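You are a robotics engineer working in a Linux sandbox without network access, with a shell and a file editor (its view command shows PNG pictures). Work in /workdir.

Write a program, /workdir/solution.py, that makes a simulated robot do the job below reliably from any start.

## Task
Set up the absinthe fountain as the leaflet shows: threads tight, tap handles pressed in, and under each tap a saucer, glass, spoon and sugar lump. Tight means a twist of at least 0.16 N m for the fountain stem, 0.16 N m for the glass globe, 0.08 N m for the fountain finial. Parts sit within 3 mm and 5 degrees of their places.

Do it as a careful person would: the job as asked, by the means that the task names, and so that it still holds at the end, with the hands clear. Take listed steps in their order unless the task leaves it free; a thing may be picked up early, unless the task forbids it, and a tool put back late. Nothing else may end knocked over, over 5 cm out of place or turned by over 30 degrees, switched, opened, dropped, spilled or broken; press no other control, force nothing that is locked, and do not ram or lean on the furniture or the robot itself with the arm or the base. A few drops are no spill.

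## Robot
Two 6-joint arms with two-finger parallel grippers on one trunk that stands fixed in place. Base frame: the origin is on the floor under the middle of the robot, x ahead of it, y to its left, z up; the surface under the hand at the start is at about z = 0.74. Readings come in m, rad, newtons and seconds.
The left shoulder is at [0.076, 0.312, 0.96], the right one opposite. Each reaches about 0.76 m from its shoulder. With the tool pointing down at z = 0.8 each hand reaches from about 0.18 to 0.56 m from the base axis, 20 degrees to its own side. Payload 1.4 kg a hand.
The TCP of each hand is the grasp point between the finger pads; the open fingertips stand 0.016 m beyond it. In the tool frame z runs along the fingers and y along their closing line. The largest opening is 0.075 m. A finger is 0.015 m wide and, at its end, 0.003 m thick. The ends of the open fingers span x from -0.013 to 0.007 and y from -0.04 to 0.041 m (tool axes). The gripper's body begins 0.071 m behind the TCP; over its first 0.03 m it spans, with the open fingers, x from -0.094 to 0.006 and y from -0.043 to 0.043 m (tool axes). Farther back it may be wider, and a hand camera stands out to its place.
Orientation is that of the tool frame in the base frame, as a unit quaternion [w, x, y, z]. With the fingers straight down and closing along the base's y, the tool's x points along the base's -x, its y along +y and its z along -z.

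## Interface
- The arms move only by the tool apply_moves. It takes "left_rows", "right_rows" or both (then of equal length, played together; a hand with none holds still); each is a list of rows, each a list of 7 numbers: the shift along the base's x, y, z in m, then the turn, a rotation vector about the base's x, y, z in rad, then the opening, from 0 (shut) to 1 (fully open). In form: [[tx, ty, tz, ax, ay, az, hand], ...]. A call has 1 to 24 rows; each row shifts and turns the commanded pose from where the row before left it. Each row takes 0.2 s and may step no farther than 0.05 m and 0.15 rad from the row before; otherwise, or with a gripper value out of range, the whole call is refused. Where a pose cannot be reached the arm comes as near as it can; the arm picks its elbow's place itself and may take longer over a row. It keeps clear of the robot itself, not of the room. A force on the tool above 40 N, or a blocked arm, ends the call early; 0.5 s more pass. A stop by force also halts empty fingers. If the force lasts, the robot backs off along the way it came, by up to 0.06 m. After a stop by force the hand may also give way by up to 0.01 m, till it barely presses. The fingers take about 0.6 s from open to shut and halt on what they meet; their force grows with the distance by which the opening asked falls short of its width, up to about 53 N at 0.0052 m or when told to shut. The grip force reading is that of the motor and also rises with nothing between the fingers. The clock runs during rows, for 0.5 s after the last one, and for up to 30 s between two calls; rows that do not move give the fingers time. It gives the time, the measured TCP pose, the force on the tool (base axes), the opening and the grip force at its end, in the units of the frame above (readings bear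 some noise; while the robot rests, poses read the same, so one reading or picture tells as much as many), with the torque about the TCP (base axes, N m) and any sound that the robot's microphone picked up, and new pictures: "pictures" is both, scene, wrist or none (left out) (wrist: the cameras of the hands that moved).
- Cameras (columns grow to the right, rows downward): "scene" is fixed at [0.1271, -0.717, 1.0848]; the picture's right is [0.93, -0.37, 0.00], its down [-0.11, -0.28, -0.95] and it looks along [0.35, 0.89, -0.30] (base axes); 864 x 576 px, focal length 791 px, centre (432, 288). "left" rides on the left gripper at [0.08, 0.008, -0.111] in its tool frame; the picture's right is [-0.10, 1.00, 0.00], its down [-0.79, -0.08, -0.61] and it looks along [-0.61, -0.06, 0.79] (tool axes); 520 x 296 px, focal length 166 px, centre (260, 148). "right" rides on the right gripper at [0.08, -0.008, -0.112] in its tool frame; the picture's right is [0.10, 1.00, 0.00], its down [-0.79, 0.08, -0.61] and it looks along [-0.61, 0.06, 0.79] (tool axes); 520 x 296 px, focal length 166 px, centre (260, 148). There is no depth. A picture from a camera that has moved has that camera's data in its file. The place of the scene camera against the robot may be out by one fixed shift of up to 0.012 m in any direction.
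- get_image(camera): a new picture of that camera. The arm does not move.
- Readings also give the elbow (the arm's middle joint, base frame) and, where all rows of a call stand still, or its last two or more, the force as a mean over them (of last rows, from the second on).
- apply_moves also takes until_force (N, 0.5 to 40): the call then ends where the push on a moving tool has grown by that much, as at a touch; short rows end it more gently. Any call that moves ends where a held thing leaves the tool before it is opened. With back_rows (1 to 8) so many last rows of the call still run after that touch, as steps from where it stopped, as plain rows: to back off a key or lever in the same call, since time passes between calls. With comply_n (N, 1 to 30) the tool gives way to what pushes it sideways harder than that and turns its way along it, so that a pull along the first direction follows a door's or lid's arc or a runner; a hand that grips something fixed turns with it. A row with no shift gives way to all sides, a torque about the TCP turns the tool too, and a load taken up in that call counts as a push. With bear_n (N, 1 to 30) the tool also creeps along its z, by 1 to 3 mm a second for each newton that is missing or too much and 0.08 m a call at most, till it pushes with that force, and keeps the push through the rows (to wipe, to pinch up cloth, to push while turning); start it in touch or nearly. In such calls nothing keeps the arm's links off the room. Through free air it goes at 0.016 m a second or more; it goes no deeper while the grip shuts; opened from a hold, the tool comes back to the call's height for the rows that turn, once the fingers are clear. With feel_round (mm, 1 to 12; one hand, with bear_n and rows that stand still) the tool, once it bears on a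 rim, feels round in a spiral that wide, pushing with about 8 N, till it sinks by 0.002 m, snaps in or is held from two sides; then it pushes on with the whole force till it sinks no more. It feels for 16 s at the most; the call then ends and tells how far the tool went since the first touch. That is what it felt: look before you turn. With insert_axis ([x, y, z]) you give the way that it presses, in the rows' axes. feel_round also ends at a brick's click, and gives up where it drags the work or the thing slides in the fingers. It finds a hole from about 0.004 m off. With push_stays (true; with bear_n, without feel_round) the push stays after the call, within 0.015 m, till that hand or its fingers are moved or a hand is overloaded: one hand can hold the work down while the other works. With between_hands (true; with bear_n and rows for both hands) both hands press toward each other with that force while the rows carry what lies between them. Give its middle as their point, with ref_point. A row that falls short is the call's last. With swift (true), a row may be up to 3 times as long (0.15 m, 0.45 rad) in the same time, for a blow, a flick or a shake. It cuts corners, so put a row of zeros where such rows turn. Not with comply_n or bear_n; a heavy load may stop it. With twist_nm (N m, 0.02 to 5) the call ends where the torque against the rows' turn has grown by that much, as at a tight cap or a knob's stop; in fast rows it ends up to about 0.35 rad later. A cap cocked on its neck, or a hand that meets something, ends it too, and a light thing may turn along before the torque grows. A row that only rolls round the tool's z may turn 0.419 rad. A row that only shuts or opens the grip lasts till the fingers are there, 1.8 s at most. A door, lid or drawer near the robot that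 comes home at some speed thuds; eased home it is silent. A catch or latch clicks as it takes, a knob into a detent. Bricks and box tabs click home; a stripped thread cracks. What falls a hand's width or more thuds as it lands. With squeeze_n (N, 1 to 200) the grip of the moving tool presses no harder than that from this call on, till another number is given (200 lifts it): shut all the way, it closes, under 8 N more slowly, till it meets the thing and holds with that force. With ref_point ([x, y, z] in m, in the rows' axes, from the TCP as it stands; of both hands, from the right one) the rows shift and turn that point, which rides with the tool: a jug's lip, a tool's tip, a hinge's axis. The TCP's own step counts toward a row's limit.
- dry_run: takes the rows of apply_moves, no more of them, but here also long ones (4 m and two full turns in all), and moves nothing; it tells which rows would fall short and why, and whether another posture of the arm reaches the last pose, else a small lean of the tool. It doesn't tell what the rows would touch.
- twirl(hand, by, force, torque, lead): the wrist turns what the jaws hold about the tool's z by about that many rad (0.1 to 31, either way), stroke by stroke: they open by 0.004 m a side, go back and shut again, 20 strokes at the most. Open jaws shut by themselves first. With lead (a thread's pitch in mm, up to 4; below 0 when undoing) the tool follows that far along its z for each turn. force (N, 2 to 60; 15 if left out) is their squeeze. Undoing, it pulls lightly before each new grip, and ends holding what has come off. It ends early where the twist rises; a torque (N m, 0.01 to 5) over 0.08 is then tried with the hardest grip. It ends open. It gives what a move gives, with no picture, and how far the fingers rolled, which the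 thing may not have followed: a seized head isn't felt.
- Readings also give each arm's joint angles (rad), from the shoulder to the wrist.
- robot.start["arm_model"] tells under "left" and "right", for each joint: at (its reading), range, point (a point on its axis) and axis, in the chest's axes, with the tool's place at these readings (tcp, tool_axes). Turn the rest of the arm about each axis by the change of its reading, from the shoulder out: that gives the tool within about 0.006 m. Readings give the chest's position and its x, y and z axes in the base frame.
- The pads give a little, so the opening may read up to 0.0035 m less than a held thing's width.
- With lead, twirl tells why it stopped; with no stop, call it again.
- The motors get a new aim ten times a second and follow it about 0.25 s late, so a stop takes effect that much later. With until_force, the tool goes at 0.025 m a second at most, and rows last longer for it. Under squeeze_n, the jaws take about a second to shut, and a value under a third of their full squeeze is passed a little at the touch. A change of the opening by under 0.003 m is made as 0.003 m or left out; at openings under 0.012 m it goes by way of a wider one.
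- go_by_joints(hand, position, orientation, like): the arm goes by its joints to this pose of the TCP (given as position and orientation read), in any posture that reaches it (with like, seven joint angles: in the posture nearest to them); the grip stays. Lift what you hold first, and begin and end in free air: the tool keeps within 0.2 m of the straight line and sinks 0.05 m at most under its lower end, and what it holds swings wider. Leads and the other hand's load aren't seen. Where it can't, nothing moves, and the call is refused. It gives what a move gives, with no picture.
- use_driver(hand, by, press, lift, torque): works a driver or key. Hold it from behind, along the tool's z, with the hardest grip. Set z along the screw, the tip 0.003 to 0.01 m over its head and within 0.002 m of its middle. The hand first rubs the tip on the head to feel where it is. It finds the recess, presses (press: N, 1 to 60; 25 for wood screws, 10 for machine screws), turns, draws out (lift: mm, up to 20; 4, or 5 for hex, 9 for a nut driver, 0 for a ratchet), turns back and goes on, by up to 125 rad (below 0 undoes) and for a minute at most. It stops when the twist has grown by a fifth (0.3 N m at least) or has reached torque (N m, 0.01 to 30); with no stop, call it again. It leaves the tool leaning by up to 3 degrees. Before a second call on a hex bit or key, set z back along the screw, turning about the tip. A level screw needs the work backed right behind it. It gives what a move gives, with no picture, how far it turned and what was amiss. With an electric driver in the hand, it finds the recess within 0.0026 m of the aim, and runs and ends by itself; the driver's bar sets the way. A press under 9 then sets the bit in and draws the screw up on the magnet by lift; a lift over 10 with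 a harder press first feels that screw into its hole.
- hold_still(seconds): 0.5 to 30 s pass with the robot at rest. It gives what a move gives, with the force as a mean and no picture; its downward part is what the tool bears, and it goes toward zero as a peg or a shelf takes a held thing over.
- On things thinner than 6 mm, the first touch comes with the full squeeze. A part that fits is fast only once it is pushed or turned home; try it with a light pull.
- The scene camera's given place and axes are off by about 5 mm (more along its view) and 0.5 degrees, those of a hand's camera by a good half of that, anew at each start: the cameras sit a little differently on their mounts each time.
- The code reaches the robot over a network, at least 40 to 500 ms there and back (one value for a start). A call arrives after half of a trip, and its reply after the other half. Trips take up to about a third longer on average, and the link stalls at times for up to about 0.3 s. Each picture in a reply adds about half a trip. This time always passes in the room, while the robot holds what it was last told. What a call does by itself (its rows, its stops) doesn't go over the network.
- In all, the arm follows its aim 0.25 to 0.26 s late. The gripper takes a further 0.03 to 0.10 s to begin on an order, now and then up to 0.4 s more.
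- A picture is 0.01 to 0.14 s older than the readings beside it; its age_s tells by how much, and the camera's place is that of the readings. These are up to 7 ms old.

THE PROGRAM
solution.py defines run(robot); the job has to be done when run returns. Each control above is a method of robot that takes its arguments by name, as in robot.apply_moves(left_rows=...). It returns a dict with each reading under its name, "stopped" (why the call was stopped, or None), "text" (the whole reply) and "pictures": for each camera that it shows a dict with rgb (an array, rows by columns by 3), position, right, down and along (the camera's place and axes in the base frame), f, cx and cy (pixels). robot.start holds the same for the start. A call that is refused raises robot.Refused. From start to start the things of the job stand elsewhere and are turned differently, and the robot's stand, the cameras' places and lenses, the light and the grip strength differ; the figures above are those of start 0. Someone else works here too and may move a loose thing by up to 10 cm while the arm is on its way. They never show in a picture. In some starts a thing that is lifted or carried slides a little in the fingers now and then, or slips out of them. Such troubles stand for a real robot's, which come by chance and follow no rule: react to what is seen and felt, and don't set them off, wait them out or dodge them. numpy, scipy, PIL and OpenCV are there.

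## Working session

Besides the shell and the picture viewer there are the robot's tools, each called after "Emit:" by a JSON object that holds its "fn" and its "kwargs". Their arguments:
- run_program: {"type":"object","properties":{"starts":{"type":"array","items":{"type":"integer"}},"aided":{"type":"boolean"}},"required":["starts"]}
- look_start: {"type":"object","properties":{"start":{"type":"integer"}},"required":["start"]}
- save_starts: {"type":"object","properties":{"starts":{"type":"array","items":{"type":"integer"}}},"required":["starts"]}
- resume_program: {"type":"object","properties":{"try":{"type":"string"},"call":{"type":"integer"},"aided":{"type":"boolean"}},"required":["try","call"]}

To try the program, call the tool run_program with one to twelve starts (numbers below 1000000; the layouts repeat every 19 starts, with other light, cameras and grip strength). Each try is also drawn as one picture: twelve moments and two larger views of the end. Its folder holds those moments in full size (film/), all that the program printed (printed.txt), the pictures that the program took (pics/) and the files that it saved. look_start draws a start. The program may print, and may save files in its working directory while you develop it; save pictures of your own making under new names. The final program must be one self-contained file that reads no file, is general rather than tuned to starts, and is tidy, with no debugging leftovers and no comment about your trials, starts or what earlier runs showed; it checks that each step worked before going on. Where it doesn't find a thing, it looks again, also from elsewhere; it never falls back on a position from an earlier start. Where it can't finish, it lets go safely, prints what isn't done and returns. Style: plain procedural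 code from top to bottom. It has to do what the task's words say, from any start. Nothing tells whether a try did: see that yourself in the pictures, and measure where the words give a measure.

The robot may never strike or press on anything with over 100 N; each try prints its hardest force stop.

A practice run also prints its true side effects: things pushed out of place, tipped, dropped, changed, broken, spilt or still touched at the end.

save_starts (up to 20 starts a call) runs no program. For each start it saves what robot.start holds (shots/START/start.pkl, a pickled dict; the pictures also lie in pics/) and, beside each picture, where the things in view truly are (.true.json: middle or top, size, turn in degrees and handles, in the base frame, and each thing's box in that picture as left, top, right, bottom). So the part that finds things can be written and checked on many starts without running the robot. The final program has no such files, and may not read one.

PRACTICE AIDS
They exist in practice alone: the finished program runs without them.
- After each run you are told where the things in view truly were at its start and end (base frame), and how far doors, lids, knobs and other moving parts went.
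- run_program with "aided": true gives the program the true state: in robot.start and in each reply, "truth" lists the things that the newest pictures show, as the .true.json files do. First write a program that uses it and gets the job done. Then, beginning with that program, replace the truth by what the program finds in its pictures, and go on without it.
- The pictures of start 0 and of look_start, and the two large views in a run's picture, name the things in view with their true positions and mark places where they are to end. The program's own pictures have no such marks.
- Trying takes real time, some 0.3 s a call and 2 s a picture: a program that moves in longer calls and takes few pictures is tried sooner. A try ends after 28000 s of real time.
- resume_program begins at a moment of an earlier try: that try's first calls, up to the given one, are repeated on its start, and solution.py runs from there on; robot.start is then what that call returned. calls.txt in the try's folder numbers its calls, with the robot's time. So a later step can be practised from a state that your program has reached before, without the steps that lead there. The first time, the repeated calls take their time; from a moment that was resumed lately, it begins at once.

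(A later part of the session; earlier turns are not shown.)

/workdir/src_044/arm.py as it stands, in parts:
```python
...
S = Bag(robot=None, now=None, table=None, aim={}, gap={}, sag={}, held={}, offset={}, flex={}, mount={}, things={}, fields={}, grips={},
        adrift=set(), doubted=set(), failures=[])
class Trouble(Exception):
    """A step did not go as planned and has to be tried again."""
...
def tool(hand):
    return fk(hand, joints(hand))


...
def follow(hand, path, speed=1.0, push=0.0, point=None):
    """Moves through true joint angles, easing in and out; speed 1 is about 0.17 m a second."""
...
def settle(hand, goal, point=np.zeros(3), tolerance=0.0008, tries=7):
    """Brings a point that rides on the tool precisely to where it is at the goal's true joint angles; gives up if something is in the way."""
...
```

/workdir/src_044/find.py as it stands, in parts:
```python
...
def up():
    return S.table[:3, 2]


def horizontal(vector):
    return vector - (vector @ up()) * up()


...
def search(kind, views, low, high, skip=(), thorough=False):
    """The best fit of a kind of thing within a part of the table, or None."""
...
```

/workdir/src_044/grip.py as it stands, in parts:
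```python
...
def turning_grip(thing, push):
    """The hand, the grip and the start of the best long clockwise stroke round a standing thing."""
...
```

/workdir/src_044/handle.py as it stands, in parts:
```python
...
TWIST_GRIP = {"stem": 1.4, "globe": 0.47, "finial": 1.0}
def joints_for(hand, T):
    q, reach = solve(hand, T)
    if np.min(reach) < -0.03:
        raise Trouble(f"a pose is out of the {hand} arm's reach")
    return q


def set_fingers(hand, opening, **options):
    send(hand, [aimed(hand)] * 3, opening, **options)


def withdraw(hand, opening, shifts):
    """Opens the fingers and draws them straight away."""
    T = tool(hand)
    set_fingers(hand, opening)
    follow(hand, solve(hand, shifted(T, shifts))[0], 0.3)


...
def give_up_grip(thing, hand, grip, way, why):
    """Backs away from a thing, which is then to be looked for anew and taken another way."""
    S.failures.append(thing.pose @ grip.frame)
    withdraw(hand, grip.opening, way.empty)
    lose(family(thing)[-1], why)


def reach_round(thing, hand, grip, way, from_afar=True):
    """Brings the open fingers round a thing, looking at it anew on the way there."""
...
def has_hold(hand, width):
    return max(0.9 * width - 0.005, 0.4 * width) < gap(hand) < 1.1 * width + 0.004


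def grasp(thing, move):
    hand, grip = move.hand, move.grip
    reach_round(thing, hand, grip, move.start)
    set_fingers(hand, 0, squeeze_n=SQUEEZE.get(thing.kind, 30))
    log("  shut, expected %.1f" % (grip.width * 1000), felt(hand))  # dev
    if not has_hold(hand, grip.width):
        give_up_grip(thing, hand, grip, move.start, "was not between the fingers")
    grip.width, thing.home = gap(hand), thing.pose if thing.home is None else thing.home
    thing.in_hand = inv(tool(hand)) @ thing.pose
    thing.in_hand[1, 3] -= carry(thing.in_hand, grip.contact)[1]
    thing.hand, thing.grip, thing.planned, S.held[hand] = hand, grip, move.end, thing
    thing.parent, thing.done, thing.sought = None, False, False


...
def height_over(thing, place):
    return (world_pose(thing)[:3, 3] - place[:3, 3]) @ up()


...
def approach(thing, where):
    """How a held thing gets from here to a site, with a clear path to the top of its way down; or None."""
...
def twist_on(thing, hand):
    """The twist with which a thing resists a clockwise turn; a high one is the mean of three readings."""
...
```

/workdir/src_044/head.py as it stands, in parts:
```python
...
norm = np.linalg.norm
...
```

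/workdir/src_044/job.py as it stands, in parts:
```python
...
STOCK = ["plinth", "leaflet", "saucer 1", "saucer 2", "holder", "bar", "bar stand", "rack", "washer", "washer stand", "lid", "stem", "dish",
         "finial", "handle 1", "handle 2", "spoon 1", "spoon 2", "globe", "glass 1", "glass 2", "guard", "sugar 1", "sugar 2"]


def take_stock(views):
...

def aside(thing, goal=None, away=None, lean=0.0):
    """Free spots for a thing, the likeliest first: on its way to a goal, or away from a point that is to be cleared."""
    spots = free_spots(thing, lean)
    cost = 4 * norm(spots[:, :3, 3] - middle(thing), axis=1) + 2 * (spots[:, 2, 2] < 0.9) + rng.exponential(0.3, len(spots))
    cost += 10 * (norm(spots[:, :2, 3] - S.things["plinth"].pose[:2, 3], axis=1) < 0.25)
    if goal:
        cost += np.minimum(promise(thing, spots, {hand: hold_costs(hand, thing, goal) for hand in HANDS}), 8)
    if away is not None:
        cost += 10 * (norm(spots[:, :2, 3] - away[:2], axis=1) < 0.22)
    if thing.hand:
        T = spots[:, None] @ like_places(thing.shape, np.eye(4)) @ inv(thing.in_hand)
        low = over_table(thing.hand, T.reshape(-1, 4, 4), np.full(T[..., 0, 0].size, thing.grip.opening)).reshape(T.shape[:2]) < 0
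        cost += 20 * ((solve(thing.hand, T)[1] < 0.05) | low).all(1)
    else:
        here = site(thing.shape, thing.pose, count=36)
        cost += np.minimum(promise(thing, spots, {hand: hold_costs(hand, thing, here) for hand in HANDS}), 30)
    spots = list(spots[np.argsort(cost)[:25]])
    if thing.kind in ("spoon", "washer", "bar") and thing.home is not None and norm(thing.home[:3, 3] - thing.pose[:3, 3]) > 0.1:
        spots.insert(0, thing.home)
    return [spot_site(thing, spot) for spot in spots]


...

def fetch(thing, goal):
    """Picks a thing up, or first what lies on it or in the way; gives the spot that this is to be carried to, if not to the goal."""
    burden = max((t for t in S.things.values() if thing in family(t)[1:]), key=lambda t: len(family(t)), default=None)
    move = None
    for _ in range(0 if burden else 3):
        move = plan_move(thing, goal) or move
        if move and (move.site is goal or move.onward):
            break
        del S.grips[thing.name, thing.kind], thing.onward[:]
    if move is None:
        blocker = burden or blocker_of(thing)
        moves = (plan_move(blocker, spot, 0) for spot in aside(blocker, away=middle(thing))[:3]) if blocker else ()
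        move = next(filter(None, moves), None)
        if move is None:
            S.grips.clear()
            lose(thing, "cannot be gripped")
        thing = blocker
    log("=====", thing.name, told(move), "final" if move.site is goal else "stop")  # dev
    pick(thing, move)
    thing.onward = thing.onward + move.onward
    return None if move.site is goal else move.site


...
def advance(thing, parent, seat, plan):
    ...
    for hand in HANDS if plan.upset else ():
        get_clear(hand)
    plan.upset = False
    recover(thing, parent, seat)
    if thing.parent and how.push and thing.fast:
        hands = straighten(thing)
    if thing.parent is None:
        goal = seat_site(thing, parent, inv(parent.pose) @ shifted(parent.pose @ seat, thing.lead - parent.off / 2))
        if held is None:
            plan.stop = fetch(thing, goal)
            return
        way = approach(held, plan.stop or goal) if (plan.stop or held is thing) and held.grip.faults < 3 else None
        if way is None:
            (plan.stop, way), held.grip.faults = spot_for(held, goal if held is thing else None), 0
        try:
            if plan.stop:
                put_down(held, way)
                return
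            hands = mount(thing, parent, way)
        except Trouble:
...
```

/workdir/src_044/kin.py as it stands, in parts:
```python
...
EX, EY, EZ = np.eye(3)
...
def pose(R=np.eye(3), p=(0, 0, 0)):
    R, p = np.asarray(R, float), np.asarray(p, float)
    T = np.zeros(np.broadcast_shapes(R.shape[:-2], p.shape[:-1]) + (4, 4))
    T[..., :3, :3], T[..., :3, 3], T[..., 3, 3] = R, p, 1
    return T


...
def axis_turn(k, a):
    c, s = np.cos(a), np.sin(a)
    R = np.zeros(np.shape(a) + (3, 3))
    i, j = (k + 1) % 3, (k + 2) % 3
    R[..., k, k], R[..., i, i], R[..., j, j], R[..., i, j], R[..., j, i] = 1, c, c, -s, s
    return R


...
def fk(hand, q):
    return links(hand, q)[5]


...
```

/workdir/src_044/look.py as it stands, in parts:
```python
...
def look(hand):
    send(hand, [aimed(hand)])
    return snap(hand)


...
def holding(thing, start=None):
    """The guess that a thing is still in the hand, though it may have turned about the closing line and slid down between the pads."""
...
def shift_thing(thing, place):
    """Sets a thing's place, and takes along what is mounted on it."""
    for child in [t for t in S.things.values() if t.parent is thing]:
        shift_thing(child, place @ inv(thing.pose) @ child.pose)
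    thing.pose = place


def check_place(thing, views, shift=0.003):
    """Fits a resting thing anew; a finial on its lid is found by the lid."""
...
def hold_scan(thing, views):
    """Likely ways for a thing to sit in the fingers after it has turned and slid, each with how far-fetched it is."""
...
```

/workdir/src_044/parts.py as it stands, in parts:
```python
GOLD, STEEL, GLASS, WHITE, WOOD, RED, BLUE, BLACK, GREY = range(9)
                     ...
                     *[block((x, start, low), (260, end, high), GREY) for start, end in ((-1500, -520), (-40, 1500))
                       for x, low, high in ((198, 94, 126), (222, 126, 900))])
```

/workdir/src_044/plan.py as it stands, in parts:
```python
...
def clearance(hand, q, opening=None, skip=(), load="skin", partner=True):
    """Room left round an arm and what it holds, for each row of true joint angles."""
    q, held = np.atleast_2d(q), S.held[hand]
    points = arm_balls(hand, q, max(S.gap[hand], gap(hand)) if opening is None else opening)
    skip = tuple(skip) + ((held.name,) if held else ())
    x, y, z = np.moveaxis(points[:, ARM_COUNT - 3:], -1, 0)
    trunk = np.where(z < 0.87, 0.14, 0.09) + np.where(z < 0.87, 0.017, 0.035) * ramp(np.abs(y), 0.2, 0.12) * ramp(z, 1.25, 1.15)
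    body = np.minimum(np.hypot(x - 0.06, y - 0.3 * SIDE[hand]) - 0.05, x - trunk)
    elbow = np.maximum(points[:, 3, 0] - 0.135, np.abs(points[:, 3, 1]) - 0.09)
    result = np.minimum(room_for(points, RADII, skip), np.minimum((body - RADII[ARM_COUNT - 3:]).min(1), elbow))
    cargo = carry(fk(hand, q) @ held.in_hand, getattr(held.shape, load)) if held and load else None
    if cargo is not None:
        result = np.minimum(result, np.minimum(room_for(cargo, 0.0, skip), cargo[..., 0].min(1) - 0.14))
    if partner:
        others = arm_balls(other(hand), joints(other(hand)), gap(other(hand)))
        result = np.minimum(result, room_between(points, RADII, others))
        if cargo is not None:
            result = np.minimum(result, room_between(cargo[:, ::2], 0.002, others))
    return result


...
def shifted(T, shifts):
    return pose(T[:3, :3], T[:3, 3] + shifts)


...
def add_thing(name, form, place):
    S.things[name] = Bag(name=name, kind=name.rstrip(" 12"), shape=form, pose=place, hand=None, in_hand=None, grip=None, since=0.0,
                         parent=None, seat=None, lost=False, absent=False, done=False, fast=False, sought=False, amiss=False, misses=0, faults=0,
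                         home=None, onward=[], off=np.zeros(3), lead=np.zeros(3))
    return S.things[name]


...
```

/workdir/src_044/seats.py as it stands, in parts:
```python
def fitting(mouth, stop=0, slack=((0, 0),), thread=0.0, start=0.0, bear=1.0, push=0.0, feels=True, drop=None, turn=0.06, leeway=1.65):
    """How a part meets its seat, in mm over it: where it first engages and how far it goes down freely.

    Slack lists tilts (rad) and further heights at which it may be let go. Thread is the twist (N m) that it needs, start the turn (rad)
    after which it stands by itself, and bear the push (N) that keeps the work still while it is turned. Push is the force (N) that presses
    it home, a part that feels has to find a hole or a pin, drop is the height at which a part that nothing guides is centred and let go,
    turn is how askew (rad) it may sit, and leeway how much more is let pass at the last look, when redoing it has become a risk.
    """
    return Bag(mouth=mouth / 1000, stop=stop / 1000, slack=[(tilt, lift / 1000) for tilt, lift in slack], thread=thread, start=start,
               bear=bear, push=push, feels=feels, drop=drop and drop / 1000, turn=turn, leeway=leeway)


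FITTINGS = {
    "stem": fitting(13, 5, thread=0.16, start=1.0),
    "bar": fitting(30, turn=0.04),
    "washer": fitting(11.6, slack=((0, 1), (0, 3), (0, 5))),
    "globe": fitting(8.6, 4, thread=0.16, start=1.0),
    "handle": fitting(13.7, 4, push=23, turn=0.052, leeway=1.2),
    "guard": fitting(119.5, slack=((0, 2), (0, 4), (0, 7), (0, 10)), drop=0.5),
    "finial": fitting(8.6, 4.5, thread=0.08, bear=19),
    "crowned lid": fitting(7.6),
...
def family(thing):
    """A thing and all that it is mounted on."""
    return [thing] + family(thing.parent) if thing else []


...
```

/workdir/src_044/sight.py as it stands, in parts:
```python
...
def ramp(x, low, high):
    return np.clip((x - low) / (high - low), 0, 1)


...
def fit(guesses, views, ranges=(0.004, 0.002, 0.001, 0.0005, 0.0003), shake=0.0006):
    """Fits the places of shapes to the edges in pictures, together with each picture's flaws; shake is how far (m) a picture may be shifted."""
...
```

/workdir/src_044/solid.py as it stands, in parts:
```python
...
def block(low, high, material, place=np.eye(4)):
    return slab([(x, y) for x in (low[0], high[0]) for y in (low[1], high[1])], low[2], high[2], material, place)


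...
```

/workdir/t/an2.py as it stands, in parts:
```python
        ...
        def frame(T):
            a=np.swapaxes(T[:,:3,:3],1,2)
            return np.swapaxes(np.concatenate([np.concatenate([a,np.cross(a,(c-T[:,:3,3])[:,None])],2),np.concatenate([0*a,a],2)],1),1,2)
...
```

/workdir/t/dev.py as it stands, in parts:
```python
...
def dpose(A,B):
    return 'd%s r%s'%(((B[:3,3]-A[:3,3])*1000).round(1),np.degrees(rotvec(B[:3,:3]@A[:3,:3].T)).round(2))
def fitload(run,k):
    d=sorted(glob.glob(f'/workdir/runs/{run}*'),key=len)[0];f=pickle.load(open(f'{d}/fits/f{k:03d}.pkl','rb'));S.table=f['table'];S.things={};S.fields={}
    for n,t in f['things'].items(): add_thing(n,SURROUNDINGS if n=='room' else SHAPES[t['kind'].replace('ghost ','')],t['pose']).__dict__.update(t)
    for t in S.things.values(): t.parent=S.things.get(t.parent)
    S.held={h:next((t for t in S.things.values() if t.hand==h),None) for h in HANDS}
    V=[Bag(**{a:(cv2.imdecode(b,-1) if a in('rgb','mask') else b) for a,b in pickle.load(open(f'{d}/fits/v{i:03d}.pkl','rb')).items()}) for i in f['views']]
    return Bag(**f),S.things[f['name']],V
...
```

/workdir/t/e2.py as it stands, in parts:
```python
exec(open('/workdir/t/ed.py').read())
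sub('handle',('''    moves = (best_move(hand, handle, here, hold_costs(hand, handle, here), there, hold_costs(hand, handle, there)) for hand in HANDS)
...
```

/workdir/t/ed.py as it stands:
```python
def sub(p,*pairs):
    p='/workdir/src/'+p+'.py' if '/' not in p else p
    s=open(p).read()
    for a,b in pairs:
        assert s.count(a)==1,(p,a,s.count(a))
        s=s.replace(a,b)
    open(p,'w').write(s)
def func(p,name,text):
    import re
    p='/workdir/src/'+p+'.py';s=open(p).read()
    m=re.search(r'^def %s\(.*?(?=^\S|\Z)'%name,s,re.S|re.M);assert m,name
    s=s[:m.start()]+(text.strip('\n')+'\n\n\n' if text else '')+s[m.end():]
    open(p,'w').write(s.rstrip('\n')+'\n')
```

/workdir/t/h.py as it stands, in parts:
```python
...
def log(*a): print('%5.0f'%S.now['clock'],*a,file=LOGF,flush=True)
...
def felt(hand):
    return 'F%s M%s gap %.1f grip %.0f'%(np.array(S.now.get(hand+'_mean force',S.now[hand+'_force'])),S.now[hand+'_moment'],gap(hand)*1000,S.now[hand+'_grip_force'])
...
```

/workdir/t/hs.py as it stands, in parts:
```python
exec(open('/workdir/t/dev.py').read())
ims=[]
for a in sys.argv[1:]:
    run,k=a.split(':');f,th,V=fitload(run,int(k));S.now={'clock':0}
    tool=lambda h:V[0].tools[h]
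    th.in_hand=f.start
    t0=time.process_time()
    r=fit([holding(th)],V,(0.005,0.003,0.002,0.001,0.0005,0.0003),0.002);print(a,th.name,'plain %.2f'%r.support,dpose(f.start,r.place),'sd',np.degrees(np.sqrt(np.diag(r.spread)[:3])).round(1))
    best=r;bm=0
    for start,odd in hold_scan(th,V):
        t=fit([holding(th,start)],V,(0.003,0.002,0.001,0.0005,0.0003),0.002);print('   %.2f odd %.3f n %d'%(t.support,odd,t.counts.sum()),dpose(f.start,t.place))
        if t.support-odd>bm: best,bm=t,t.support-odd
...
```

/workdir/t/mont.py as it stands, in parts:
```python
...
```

```bash
cd /workdir; cat > t/e1.py <<'E'
exec(open('/workdir/t/ed.py').read())
sub('parts',("for x, low, high in ((198, 94, 126), (222, 126, 900))])","for x, low, high in ((198, 94, 126), (222, 126, 900))],\n                     block((165, -65, 126), (260, 0, 900), GREY), block((185, -40, 495), (260, 1500, 900), GREY))"))
sub('plan',("trunk = np.where(z < 0.87, 0.14, 0.09) + np.where(z < 0.87, 0.017, 0.035) * ramp(np.abs(y), 0.2, 0.12) * ramp(z, 1.25, 1.15)",
 "low = ramp(z, 0.93, 0.9)\n    trunk = 0.09 + 0.055 * low + (0.035 - 0.02 * low) * ramp(np.abs(y), 0.2, 0.12) * ramp(z, 1.25, 1.15)"),
 ("points[:, 3, 0] - 0.135","points[:, 3, 0] - 0.145"),
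 ("home=None, onward=[],","turned=0.0, home=None, onward=[],"))
sub('seats',("thread=0.0, start=0.0, bear=1.0,","thread=0.0, start=0.0, turns=0.0, bear=1.0,"),
 ("""after which it stands by itself, and bear the push (N) that keeps the work still while it is turned. Push is the force (N) that presses
    it home, a part that feels has to find a hole or a pin, drop is the height at which a part that nothing guides is centred and let go,
    turn is how askew (rad) it may sit, and leeway how much more is let pass at the last look, when redoing it has become a risk.""",
 """after which it stands by itself, turns how many it takes at least, and bear the push (N) that keeps the work still while it is turned.
    Push is the force (N) that presses it home, a part that feels has to find a hole or a pin, drop is the height at which a part that
    nothing guides is centred and let go, turn is how askew (rad) it may sit, and leeway how much more is let pass at the last look,
    when redoing it has become a risk."""),
 ("               bear=bear,","               turns=turns, bear=bear,"),
 ('"stem": fitting(13, 5, thread=0.16, start=1.0)','"stem": fitting(13, 5, thread=0.16, start=1.0, turns=3)'),
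 ('"globe": fitting(8.6, 4, thread=0.16, start=1.0)','"globe": fitting(8.6, 4, thread=0.16, start=1.0, turns=2)'),
 ('thread=0.08, bear=19','thread=0.08, turns=5.4, bear=19'))
func('handle','tighten','''def turn_once(thing, stroke, twists):
    """Grips a started part, turns it through one stroke and brings the open fingers back; tells how often it stood firm.

    The fingers squeeze so lightly that they slip before the work is moved. Work that stands loose is held still by a push.
    """
    how, hand, grip, firm, loose = FITTINGS[thing.kind], stroke.hand, stroke.grip, 0, thing.parent.kind == "lid"
    slips = (np.array(twists) > 0.12).sum()
    set_fingers(hand, 0, squeeze_n=min(TWIST_GRIP[thing.kind] / grip.width * 1.06 ** min(slips, 8), 60))
    if not has_hold(hand, grip.width):
        give_up_grip(thing, hand, grip, stroke, "was not between the fingers")
    sink = np.clip(0.0002 * stroke.angles, 0, max(height_over(thing, thing.parent.pose @ thing.seat), 0))
    q = joints_for(hand, thing.pose @ pose(axis_turn(2, -stroke.angles), -np.outer(sink, EZ)) @ grip.frame)
    for first in range(1, len(q), 2):
        last, near_end = min(first + 1, len(q) - 1), thing.turned > 2 * np.pi * how.turns
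        follow(hand, q[first:last + 1], 0.8, how.bear if near_end else min(how.bear, 9), thing.pose[:3, 3])
        thing.turned += stroke.angles[last] - stroke.angles[first - 1]
        if loose and norm(horizontal((tool(hand) - fk(hand, q[last]))[:3, 3])) > 0.0075:
            break
        twists.append(twist_on(thing, hand))
        firm += near_end and twists[-1] > 1.25 * how.thread + np.clip(np.median(twists), 0, 0.05)
        if firm + stroke.firm == 2:
            break
    log("  stroke", "%.1f" % (thing.turned / 6.283), " ".join("%.2f" % t for t in twists[-(last + 1) // 2:]), (tool(hand)[:3, 3] - fk(hand, q[last])[:3, 3]) * 1000, felt(hand))  # dev
    follow(hand, q[last], 0.25)
    thing.pose = shifted(thing.pose, -sink[last] * up())
    if loose:
        shift_thing(thing.parent, shifted(thing.parent.pose, horizontal((tool(hand) - fk(hand, q[last]))[:3, 3])))
    set_fingers(hand, grip.opening)
    follow(hand, joints_for(hand, thing.pose @ pose(axis_turn(2, -stroke.angles[last::-1])) @ grip.frame), 0.9)
    if loose:
        check_place(thing, [look(hand)])
    return firm


def tighten(thing):
    """Screws a started part down, stroke by stroke, till it has twice stood firm against well over the twist that it needs."""
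    stroke, twists = turning_grip(thing, FITTINGS[thing.kind].bear), []
    hand, grip, stroke.firm = stroke.hand, stroke.grip, 0
    log("===== tighten", thing.name, hand, "c%.1f" % stroke.cost, grip.contact * 1000, len(stroke.angles), "pitch %.0f" % np.degrees(np.arcsin(-grip.frame[2, 2])))  # dev
    reach_round(thing, hand, grip, stroke)
    for _ in range(int(60 / stroke.angles[-1])):
        stroke.firm += turn_once(thing, stroke, twists)
        if stroke.firm == 2:
            break
        settle(hand, joints_for(hand, thing.pose @ grip.frame), tolerance=0.0015, tries=2)
    withdraw(hand, grip.opening, stroke.empty)
    if stroke.firm < 2:
        raise Trouble(f"the {thing.name} did not come tight")
    thing.fast = True
    return [hand]
''')
sub('handle',("thing.parent, thing.done, thing.sought = None, False, False","thing.parent, thing.done, thing.sought, thing.turned = None, False, False, 0.0"))
sub('job',('def aside(thing,','''def span(points):
    """How far points lie from the nearer shoulder, seen from above."""
    return np.hypot(points[..., 0] - 0.06, np.abs(points[..., 1]) - 0.3)


def aside(thing,'''),
 ("    if goal:\n        cost +=",'''    if thing.kind == "lid":
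        cost += 10 * ramp(np.abs(span(spots[:, :3, 3]) - 0.38), 0.05, 0.12)
    if goal:
        cost +='''),
 ("def fetch(thing, goal):","def fetch(thing, goal, first=None):"),
 ("Picks a thing up, or first what lies on it or in the way; gives","Picks a thing up, or first another that is named, lies on it or is in the way; gives"),
 ("    burden = max((t for t in S.things.values() if thing in family(t)[1:]), key=lambda t: len(family(t)), default=None)",
  "    burden = max((t for t in S.things.values() if thing in family(t)[1:]), key=lambda t: len(family(t)), default=first)"),
 ("""        if held is None:
            plan.stop = fetch(thing, goal)
            return
        way = approach(held, plan.stop or goal) if (plan.stop or held is thing) and held.grip.faults < 3 else None""",
 """        too_far = parent.kind == "lid" and span(parent.pose[:3, 3]) > BEARING_REACH and plan.troubles < 4
        if held is None:
            plan.stop = fetch(thing, goal, parent if too_far else None)
            return
        way = approach(held, plan.stop or goal) if (plan.stop or held is thing and not too_far) and held.grip.faults < 3 else None"""),
 ('''"guard", "sugar 1", "sugar 2"]\n''','''"guard", "sugar 1", "sugar 2"]\nBEARING_REACH = 0.505\n'''))
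E
python3 t/e1.py; grep -h " stroke" runs/044_start*/log.txt | wc -l; for r in 39 40 41 44 45; do awk '/tighten (stem|globe)/{n=$4; k=0; L=$(NF-2)} / stroke/{k++} /checkpoint (stem|globe) /{print n,k,L}' runs/044_start$r/log.txt; done; grep -h "tighten" runs/044_start4[01]/log.txt
```

```text
398
stem 11 15
globe 10 12
stem 9 18
globe 13 10
stem 9 18
globe 11 11
stem 9 18
globe 10 12
stem 9 18
globe 10 12
  888 ===== tighten stem left c3.6 [  0.    0.  204.6] 18 pitch 79
 1555 ===== tighten globe left c7.4 [  0.    0.  135.4] 10 pitch 16
 2373 ===== tighten finial right c3.7 [ 0.   0.  17.9] 18 pitch 78
  282 ===== tighten stem left c4.1 [  0.   0. 205.] 18 pitch 86
  899 ===== tighten globe left c6.6 [  0.   0. 138.] 11 pitch 22
 1864 ===== tighten finial right c3.7 [ 0.   0.  18.8] 18 pitch 78
```

```bash
cd /workdir; cat > t/hs2.py <<'E'
exec(open('/workdir/t/dev.py').read())
import re
n=0;t0=time.process_time();sups=[]
for run in sorted(glob.glob('runs/044_start*'))[int(sys.argv[1])::2]:
    for l in open(run+'/log.txt'):
        m=re.search(r'\[(\d+)\] hold (?!again)',l)
        if not m: continue
        f,th,V=fitload(run[5:],int(m.group(1)));S.now={'clock':0}
        if not th.hand: continue
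        tool=lambda h:V[0].tools[h]
        th.in_hand=f.start
        r=fit([holding(th)],V,(0.005,0.003,0.002,0.001,0.0005,0.0003),0.002);sups.append((th.kind,r.support))
        if not .33<=r.support<.6: continue
        n+=1
        tries=[(fit([holding(th,start)],V,(0.003,0.002,0.001,0.0005,0.0003),0.002),odd) for start,odd in hold_scan(th,V)]
        merit,best=max(((t.support*min(1,t.counts.sum()/40)-odd,t) for t,odd in tries),key=lambda p:p[0])
        if merit>1.1*r.support: print(run[5:]+':'+m.group(1),th.name,'plain %.2f n%d'%(r.support,r.counts.sum()),'best %.2f n%d ratio %.2f'%(best.support,best.counts.sum(),(merit-.01)/r.support),dpose(r.place,best.place),flush=True)
print(n,len(sups),time.process_time()-t0)
E
(python3 t/hs2.py 0 > t/o0.txt 2>&1 &  python3 t/hs2.py 1 > t/o1.txt 2>&1; wait); cat t/o0.txt t/o1.txt
```

```text
044_start38:9 stem plain 0.45 n87 best 0.58 n102 ratio 1.24 d[ 8.7  1.5 18.8] r[ 0.19 -8.58  0.57]
044_start40:3 stem plain 0.53 n126 best 0.64 n131 ratio 1.16 d[  2.2   0.1 -11.2] r[-0.01 -9.63 -0.14]
044_start42:14 stem plain 0.38 n156 best 0.67 n126 ratio 1.69 d[ -0.4  -0.6 -22. ] r[  0.02 -16.33   0.08]
044_start42:15 stem plain 0.36 n155 best 0.69 n126 ratio 1.82 d[  3.5  -1.3 -34.7] r[ -0.01 -21.     0.46]
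044_start44:180 saucer 1 plain 0.37 n284 best 0.46 n283 ratio 1.19 d[ 0.7  0.7 -2.6] r[-0.03  3.83  1.65]
044_start44:371 sugar 2 plain 0.38 n32 best 0.55 n57 ratio 1.34 d[ 5.3 -0.9 -7.9] r[ 0.05  0.03 -0.02]
044_start46:164 finial plain 0.43 n90 best 0.53 n75 ratio 1.15 d[-3.9 -1.1  7.8] r[-0.02 13.53 -0.01]
044_start46:165 finial plain 0.45 n83 best 0.51 n88 ratio 1.08 d[ 1.5 -0.  -0.6] r[ -0.1  -12.06  -0.12]
044_start52:75 globe plain 0.37 n130 best 0.61 n168 ratio 1.58 d[-0.9 -0.1 -2.8] r[ 0.24 13.24  0.37]
198 236 144.406379478
044_start39:440 sugar 1 plain 0.37 n65 best 0.50 n68 ratio 1.25 d[-3.4 -0.1 -0.3] r[ -0.02 -29.66  -0.07]
044_start39:701 sugar 1 plain 0.34 n12 best 0.50 n46 ratio 1.34 d[10.8 -1.  -3.1] r[ -0.12 -24.76  -0.03]
044_start39:751 sugar 1 plain 0.39 n22 best 0.51 n57 ratio 1.19 d[ 11.3   0.7 -13.3] r[-0.17 37.22  0.32]
044_start41:238 glass 1 plain 0.37 n295 best 0.46 n285 ratio 1.19 d[ 1.2  0.1 -7.1] r[ 0.01  3.97 -0.05]
044_start41:276 glass 2 plain 0.34 n264 best 0.39 n266 ratio 1.08 d[-0.  -0.   2.1] r[-0.    0.02  0.01]
044_start43:304 glass 2 plain 0.37 n170 best 0.54 n174 ratio 1.38 d[ 0.  -0.1  5.1] r[-0.04  0.67  0.09]
044_start43:392 spoon 1 plain 0.41 n61 best 0.46 n67 ratio 1.09 d[ 1.6  0.1 -2.2] r[-0.05  0.12  0.02]
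241 291 169.205503093
```

```bash
cd /workdir; python3 t/hs.py 044_start38:9 044_start40:3 044_start44:180 044_start44:371 044_start46:164 044_start46:165 044_start41:238 044_start39:751 044_start39:440 044_start43:392 | grep plain
```

```text
044_start38:9 stem plain 0.45 d[ 6.8 -3.1 15.7] r[-0.39 -4.47 -0.88] sd [0.3 1.1 0.9]
044_start40:3 stem plain 0.53 d[-0.7 -0.2 -4. ] r[ 0.02 -2.09  0.69] sd [0.2 1.3 0.9]
044_start44:180 saucer 1 plain 0.37 d[ 0.2  0.2 -2.1] r[ 0.88  1.78 -1.22] sd [0.4 0.4 1. ]
044_start44:371 sugar 2 plain 0.38 d[-0.4 -0.  -0.6] r[-0.01  0.17  0.03] sd [0.9 1.5 0.9]
044_start46:164 finial plain 0.43 d[1.  0.7 1. ] r[ 0.07 -1.73  0.07] sd [0.8 1.4 0.9]
044_start46:165 finial plain 0.45 d[0.6 0.  0.4] r[0.04 0.46 0.04] sd [0.8 1.3 0.9]
044_start41:238 glass 1 plain 0.37 d[ 2.7 -0.4 -6.2] r[ 0.09  3.17 -0.26] sd [0.4 0.8 0.9]
044_start39:751 sugar 1 plain 0.39 d[ 0.7 -0.9  0.3] r[-0.13 -0.04 -0.12] sd [0.8 1.7 0.9]
044_start39:440 sugar 1 plain 0.37 d[ 0.8 -0.   0.6] r[ 0.09 -1.19 -0.03] sd [0.8 1.5 0.8]
044_start43:392 spoon 1 plain 0.41 d[-0.6 -0.1 -0.6] r[ 0.01 -0.77  0.01] sd [0.8 0.5 0.6]
```

View /workdir/t/a.png

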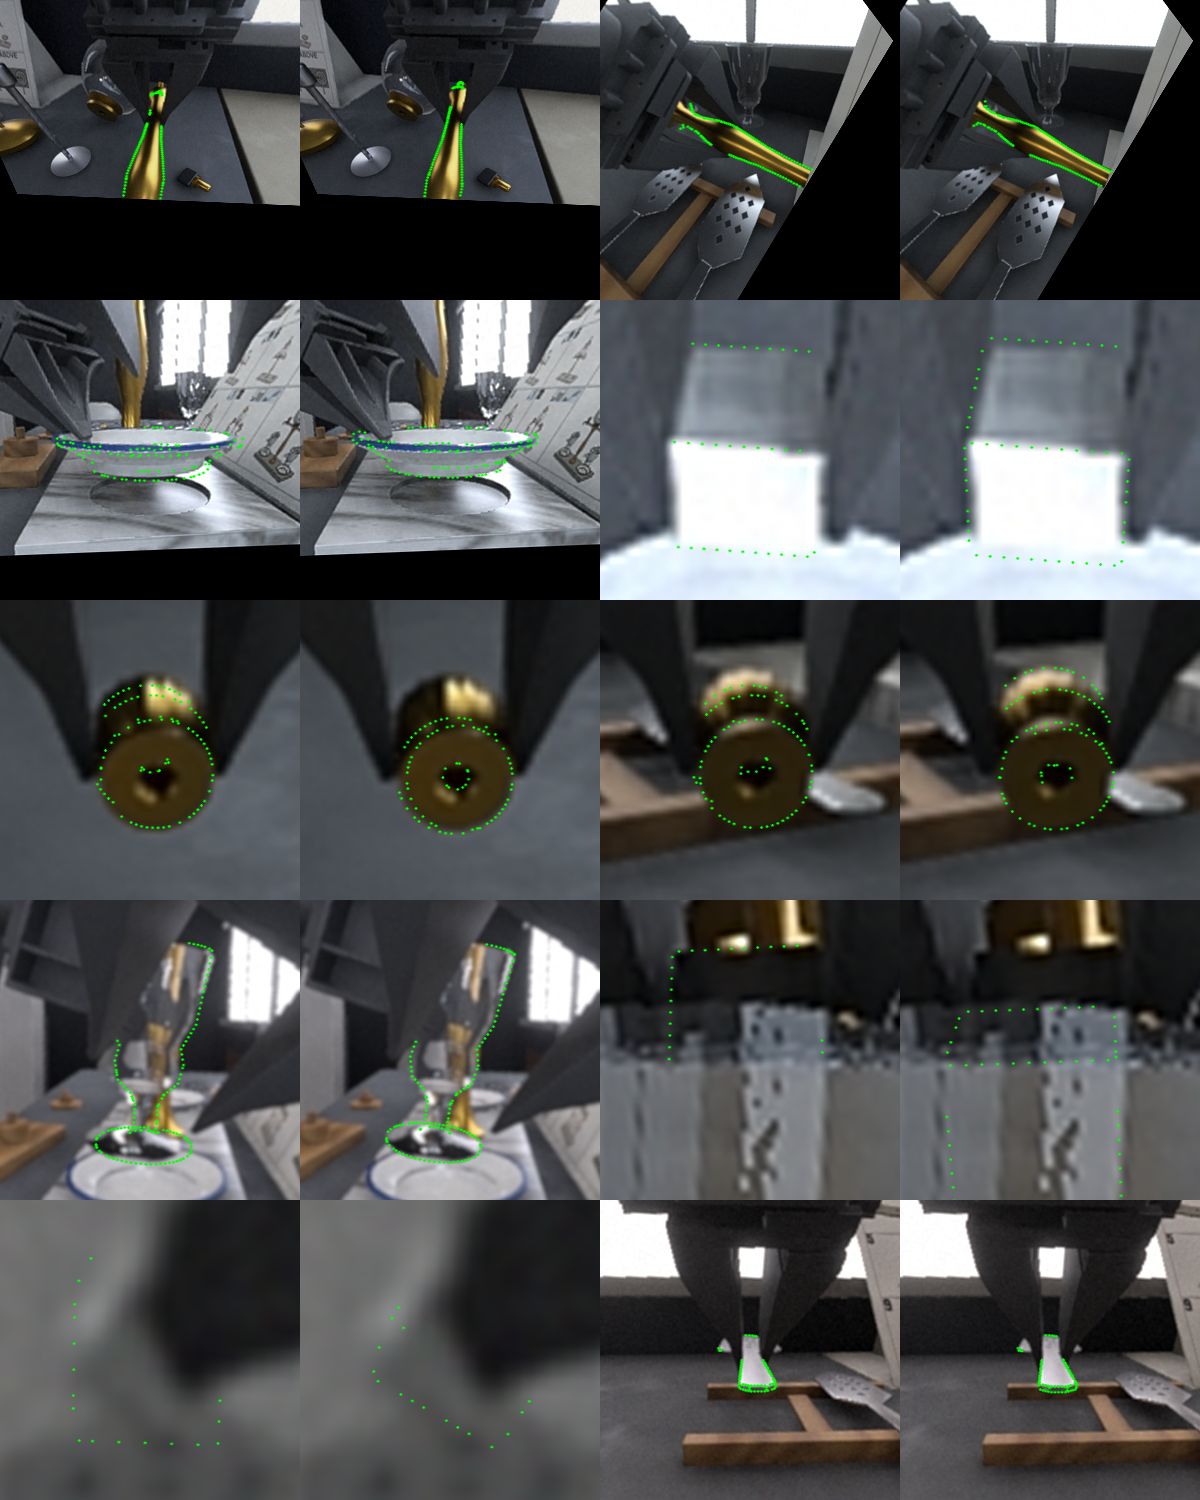

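```bash
cd /workdir; grep -n "sugar" runs/044_start39/log.txt | grep -E "=====|TROUBLE|TRUE|checkpoint" | cut -c1-170; grep -n "\[440\]" runs/044_start39/log.txt
```

```text
534: 3686 ===== sugar 1 right c3.2 at [ 0.   0.  11.2] w16/28 p37/36 to [487.  101.1 881.2] final
554: 3773   TRUE sugar 1 par [-1.9  0. ] nom [0. 2.] z 139 yaw 1 tilt 0
555: 3773 TROUBLE the sugar 1 sits off its place
556: 3773 ===== sugar 1 left c2.2 at [ 0.   0.  11.1] w16/28 p7/7 to [487.2 102.4 880.3] final
563: 3798 ===== aside sugar 1 [561.8 -27.6 734. ] 0.3
566: 3810 TROUBLE the sugar 1 moved in the fingers
567: 3810 ===== aside sugar 1 [577.8 -42.1 735.7] 0.6
570: 3832 ===== sugar 1 right c2.6 at [ 0.   0.  11.5] w16/28 p58/22 to [487.2 102.4 880.3] final
590: 3950   TRUE sugar 1 par [-0.9  6. ] nom [1. 8.] z 139 yaw 1 tilt 0
591: 3950 TROUBLE the sugar 1 sits off its place
592: 3950 ===== sugar 1 right c2.3 at [ 0.   0.  11.9] w16/28 p2/1 to [487.2 103.4 880. ] final
613: 4045   TRUE sugar 1 par [ 2.1 -1.4] nom [ 4. -1.] z 139 yaw -3 tilt 0
614: 4045 TROUBLE the sugar 1 sits off its place
615: 4045 ===== sugar 1 right c2.3 at [ 0.   0.  11.9] w16/28 p1/1 to [488.5 101.4 878.9] final
635: 4146   TRUE sugar 1 par [ 0.1 -0.4] nom [ 2. -0.] z 139 yaw -1 tilt 0
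636: 4146 checkpoint sugar1 call 2546 cpu 180
637: 4146 ===== sugar 2 left c7.9 at [ 0.   0.  11.7] w16/24 p37/36 to [496.2 336.1 882.6] final
658: 4278   TRUE sugar 2 par [-4.9 -3. ] nom [-4.  0.] z 139 yaw 1 tilt 0
659: 4278 TROUBLE the sugar 2 sits off its place
660: 4278 ===== sugar 2 left c2.2 at [ 0.   0.  10.9] w16/28 p9/10 to [495.  335.8 880.2] final
664: 4300 TROUBLE the sugar 2 is not where it was
677: 4343   TRUE sugar 2 par [-4.9 -3. ] nom [-4.  0.] z 139 yaw 1 tilt 0
678: 4343 TROUBLE the sugar 2 sits off its place
679: 4343 ===== sugar 2 left c2.2 at [ 0.   0.  10.9] w16/28 p10/10 to [495.  335.8 880.2] final
699: 4427   TRUE sugar 2 par [-0.9 -1. ] nom [0. 2.] z 139 yaw 1 tilt 0
700: 4427 checkpoint sugar2 call 2716 cpu 193
757: 4621   TRUE sugar 2 par [-0.9 -1. ] nom [0. 2.] z 139 yaw 1 tilt 0
758: 4621 ===== sugar 1 right c2.8 at [ 0.   0.  11.6] w16/28 p39/40 to [679.9 -52.9 728.7] stop
791: 4762 ===== sugar 1 right c3.3 at [ 0.   0.  11.9] w16/28 p40/39 to [486.6 103.1 882.2] final
811: 4868   TRUE sugar 1 par [-3.9  2.6] nom [-4.  4.] z 139 yaw -1 tilt 0
812: 4868 TROUBLE the sugar 1 sits off its place
813: 4868 ===== sugar 1 right c2.3 at [ 0.   0.  11.9] w16/28 p3/1 to [485.9 101.8 880.5] final
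833: 4972   TRUE sugar 1 par [ 2.1 -1.4] nom [ 2. -0.] z 139 yaw -1 tilt 0
834: 4972 TROUBLE the sugar 1 sits off its place
835: 4972 ===== sugar 1 right c2.3 at [ 0.   0.  11.9] w16/28 p1/1 to [487.6 101.8 879.8] final
855: 5068   TRUE sugar 1 par [ 2.1 -1.4] nom [ 2. -0.] z 139 yaw 0 tilt 0
856: 5068 TROUBLE the sugar 1 sits off its place
857: 5068 ===== sugar 1 right c2.3 at [ 0.   0.  11.9] w16/28 p1/1 to [486.8 101.  879.4] final
877: 5161   TRUE sugar 1 par [-0.9 -1.4] nom [-1. -0.] z 139 yaw 0 tilt 0
878: 5161 checkpoint sugar1_3163 call 3163 cpu 234
915: 5325   TRUE sugar 1 par [-0.9 -1.4] nom [-1. -0.] z 139 yaw 0 tilt 0
940: 5381   TRUE sugar 2 par [-0.9 -1. ] nom [0. 2.] z 139 yaw 1 tilt 0
996: 5584   TRUE sugar 1 par [-0.9 -1.4] nom [-1. -0.] z 139 yaw 0 tilt 0
1018: 5654   TRUE sugar 2 par [-0.9 -1. ] nom [0. 2.] z 139 yaw 1 tilt 0
576: 3886   [440] hold sugar 1 d[0.8 -0.  0.6] r[0.1 -1.2 -0. ] sup [52 14] [46 19]
```

```bash
cd /workdir; sed -n 534,590p runs/044_start39/log.txt | cut -c1-170
```

```text
 3686 ===== sugar 1 right c3.2 at [ 0.   0.  11.2] w16/28 p37/36 to [487.  101.1 881.2] final
 3697   [402] place sugar 1 d[0.8 -1.1 0.2] r[-0.1 0. -1.7] sup [50] [54]
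 3700   [403] place sugar 1 d[0.4 -0.2 -0.4] r[-0.1 0. -0.3] sup [49 60] [54 58]
 3704   [404] place sugar 1 d[0.1 -0.3 -0.3] r[0.  0. -0.1] sup [50 65 50] [41 46 38]
 3706   shut, expected 15.6 F[-0.6  0.   0.6] M[-0.04, -0.04, 0.05] gap 15.9 grip 8
 3709   [405] hold sugar 1 d[-0.6 -0.6 -0.3] r[-0.  0.1 -0.1] sup [50] [34]
 3723   [406] hold sugar 1 d[0.9 -0.4 -0.9] r[-0.  0.5 -0.2] sup [75 35] [39 19]
 3723   [407] align sugar 1 d[0.7 -0.1 -1. ] r[-0.  0.3 -0.1] sup [82 36] [39 17]
 3723   [409] align spoon 1 d[-1.1 0.9 -0.4] r[0. 0. 0.7] sup [42 35] [242 193]
 3726   [411] align sugar 1 d[0.3 0. -0.4] r[-0.1 0.  0. ] sup [82 20] [39 18]
 3726   [413] align spoon 1 d[-0.2 -0.3 -0.5] r[-0. 0. 0.] sup [41 35] [242 192]
 3740   [415] align sugar 1 d[0. -0.1 -0.4] r[-0. -0.5 -0. ] sup [26 30 84] [12 17 40]
 3740   [417] align spoon 1 d[0.8 0.3 -0.1] r[-0. -0.1 0.1] sup [37 43 43] [151 154 236]
 3744   hover [-0.2 -0.1  1.5] F[-1.6 -1.2 -0.8] M[-0.01, 0.02, -0.03] gap 15.9 grip 8
 3750   [419] inspect sugar 1 d[-0. -0.5 -0.2] r[-0.8 0.3 1.4] sup [62 33] [54 54]
 3750   [421] inspect spoon 1 d[0.9 0.3 0.3] r[-0.1 0. -0.9] sup [44 45] [283 159]
 3750   off [-1.1 -1.1 -0.5] 2.5 deg
 3773   [423] inspect sugar 1 d[0.1 -1.4 -0.7] r[-1.3 -0.4 0.4] sup [61 36 40 35 30] [52 41 38 48 55]
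 3773   [425] inspect spoon 1 d[1.3 -0.2 -0.2] r[-0.1 -0.1 -0.5] sup [43 45 36 48 31] [285 158 143 209 213]
 3773   off [-1.5 -1.4 -0.5] 1.6 deg
 3773   TRUE sugar 1 par [-1.9  0. ] nom [0. 2.] z 139 yaw 1 tilt 0
 3773 TROUBLE the sugar 1 sits off its place
 3773 ===== sugar 1 left c2.2 at [ 0.   0.  11.1] w16/28 p7/7 to [487.2 102.4 880.3] final
 3785   [427] place sugar 1 d[0.2 1.3 0. ] r[0.  0. -0.3] sup [38] [36]
 3788   [428] place sugar 1 d[0.2 -0.1 0.1] r[0. 0. 0.] sup [36 36] [41  9]
 3791   [429] place sugar 1 d[0.1 0. 0. ] r[0. 0. 0.1] sup [34 36  0] [44  9  0]
 3796   shut, expected 15.6 F[0.  0.2 0.3] M[0.01, -0.01, 0.01] gap 15.6 grip 7
 3798   [430] hold sugar 1 d[0. 0. 0.] r[0. 0. 0.] sup [0] [0]
 3798   [431] hold again sugar 1 d[0.6 0. 0.1] r[0. -0.1 -0. ] sup [31] [20]
 3798 ===== aside sugar 1 [561.8 -27.6 734. ] 0.3
 3810   [432] hold sugar 1 d[1.6 0.2 1.4] r[0. -0.3 0.1] sup [19] [48]
 3810   [433] hold again sugar 1 d[-0.2 -0.3 -0.1] r[-0.2 -0.4 -0. ] sup [47] [47]
 3810 TROUBLE the sugar 1 moved in the fingers
 3810 ===== aside sugar 1 [577.8 -42.1 735.7] 0.6
 3823   [434] hold sugar 1 d[-0. -0.1 0.1] r[-0.1 -0.2 0. ] sup [44] [46]
 3832   [435] place sugar 1 d[-8.2 0.1 -1.6] r[-0.1 -0.2 -0.8] sup [49] [48]
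 3832 ===== sugar 1 right c2.6 at [ 0.   0.  11.5] w16/28 p58/22 to [487.2 102.4 880.3] final
 3849   [436] place sugar 1 d[-0.8 1.1 -0. ] r[-0.1 -0.5 0.6] sup [58] [45]
 3852   [437] place sugar 1 d[-0.4 -0.7 0.7] r[0. -1.2 0.7] sup [59 57] [46 46]
 3859   [438] place sugar 1 d[0.1 0.2 -0.7] r[-0. -1.7 0. ] sup [63 53 38] [45 53 47]
 3866   shut, expected 15.6 F[ 1.6  0.7 -0.3] M[-0.01, 0.01, 0.0] gap 15.6 grip 4
 3868   [439] hold sugar 1 d[2. -0.9 2.3] r[-0. -1. -0.2] sup [44] [50]
 3886   [440] hold sugar 1 d[0.8 -0.  0.6] r[0.1 -1.2 -0. ] sup [52 14] [46 19]
 3886   [441] align sugar 1 d[-0.1 0.  0.4] r[0. -1. 0.] sup [52 13] [46 17]
 3886   [443] align spoon 1 d[-1.4 -0.9 0.3] r[-0.  0.1 -0.1] sup [47 34] [234 120]
 3895   [445] align sugar 1 d[2.4 -0.2 0.8] r[0.1 0.3 -0.2] sup [55  9] [46 20]
 3895   [447] align spoon 1 d[-0.5 0.1 -0.1] r[0. 0. 0.2] sup [46 34] [245 116]
 3920   [449] align sugar 1 d[-2.1 0.1 -1.5] r[0. -0.4 -0. ] sup [17 28 52] [23 40 45]
 3920   [451] align spoon 1 d[2.  1.9 -0.4] r[-0.  0. -0.6] sup [36 41 49] [147 222 213]
 3926   hover [ 0.5 -0.   1.7] F[-1.7 -0.9  0.4] M[0.01, -0.01, 0.02] gap 15.6 grip 5
 3932   [453] inspect sugar 1 d[0.8 4.2 0.3] r[-0.9 -0.2 -1.4] sup [69 49] [46 60]
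 3932   [455] inspect spoon 1 d[0.4 -0.5 0.1] r[0.  0.1 -0.1] sup [43 41] [224 219]
 3932   off [0.7 4.9 0.2] 1.7 deg
 3950   [457] inspect sugar 1 d[0.9 4.3 -0. ] r[-1.1 -1.2 1.6] sup [71 49 39 40 25] [43 59 72 70 48]
 3950   [459] inspect spoon 1 d[0.7 -0.7 -0. ] r[-0. -0.1 0. ] sup [43 41 32 41 34] [220 220 232 245 180]
 3950   off [ 0.3  5.2 -0. ] 2.2 deg
 3950   TRUE sugar 1 par [-0.9  6. ] nom [1. 8.] z 139 yaw 1 tilt 0
```

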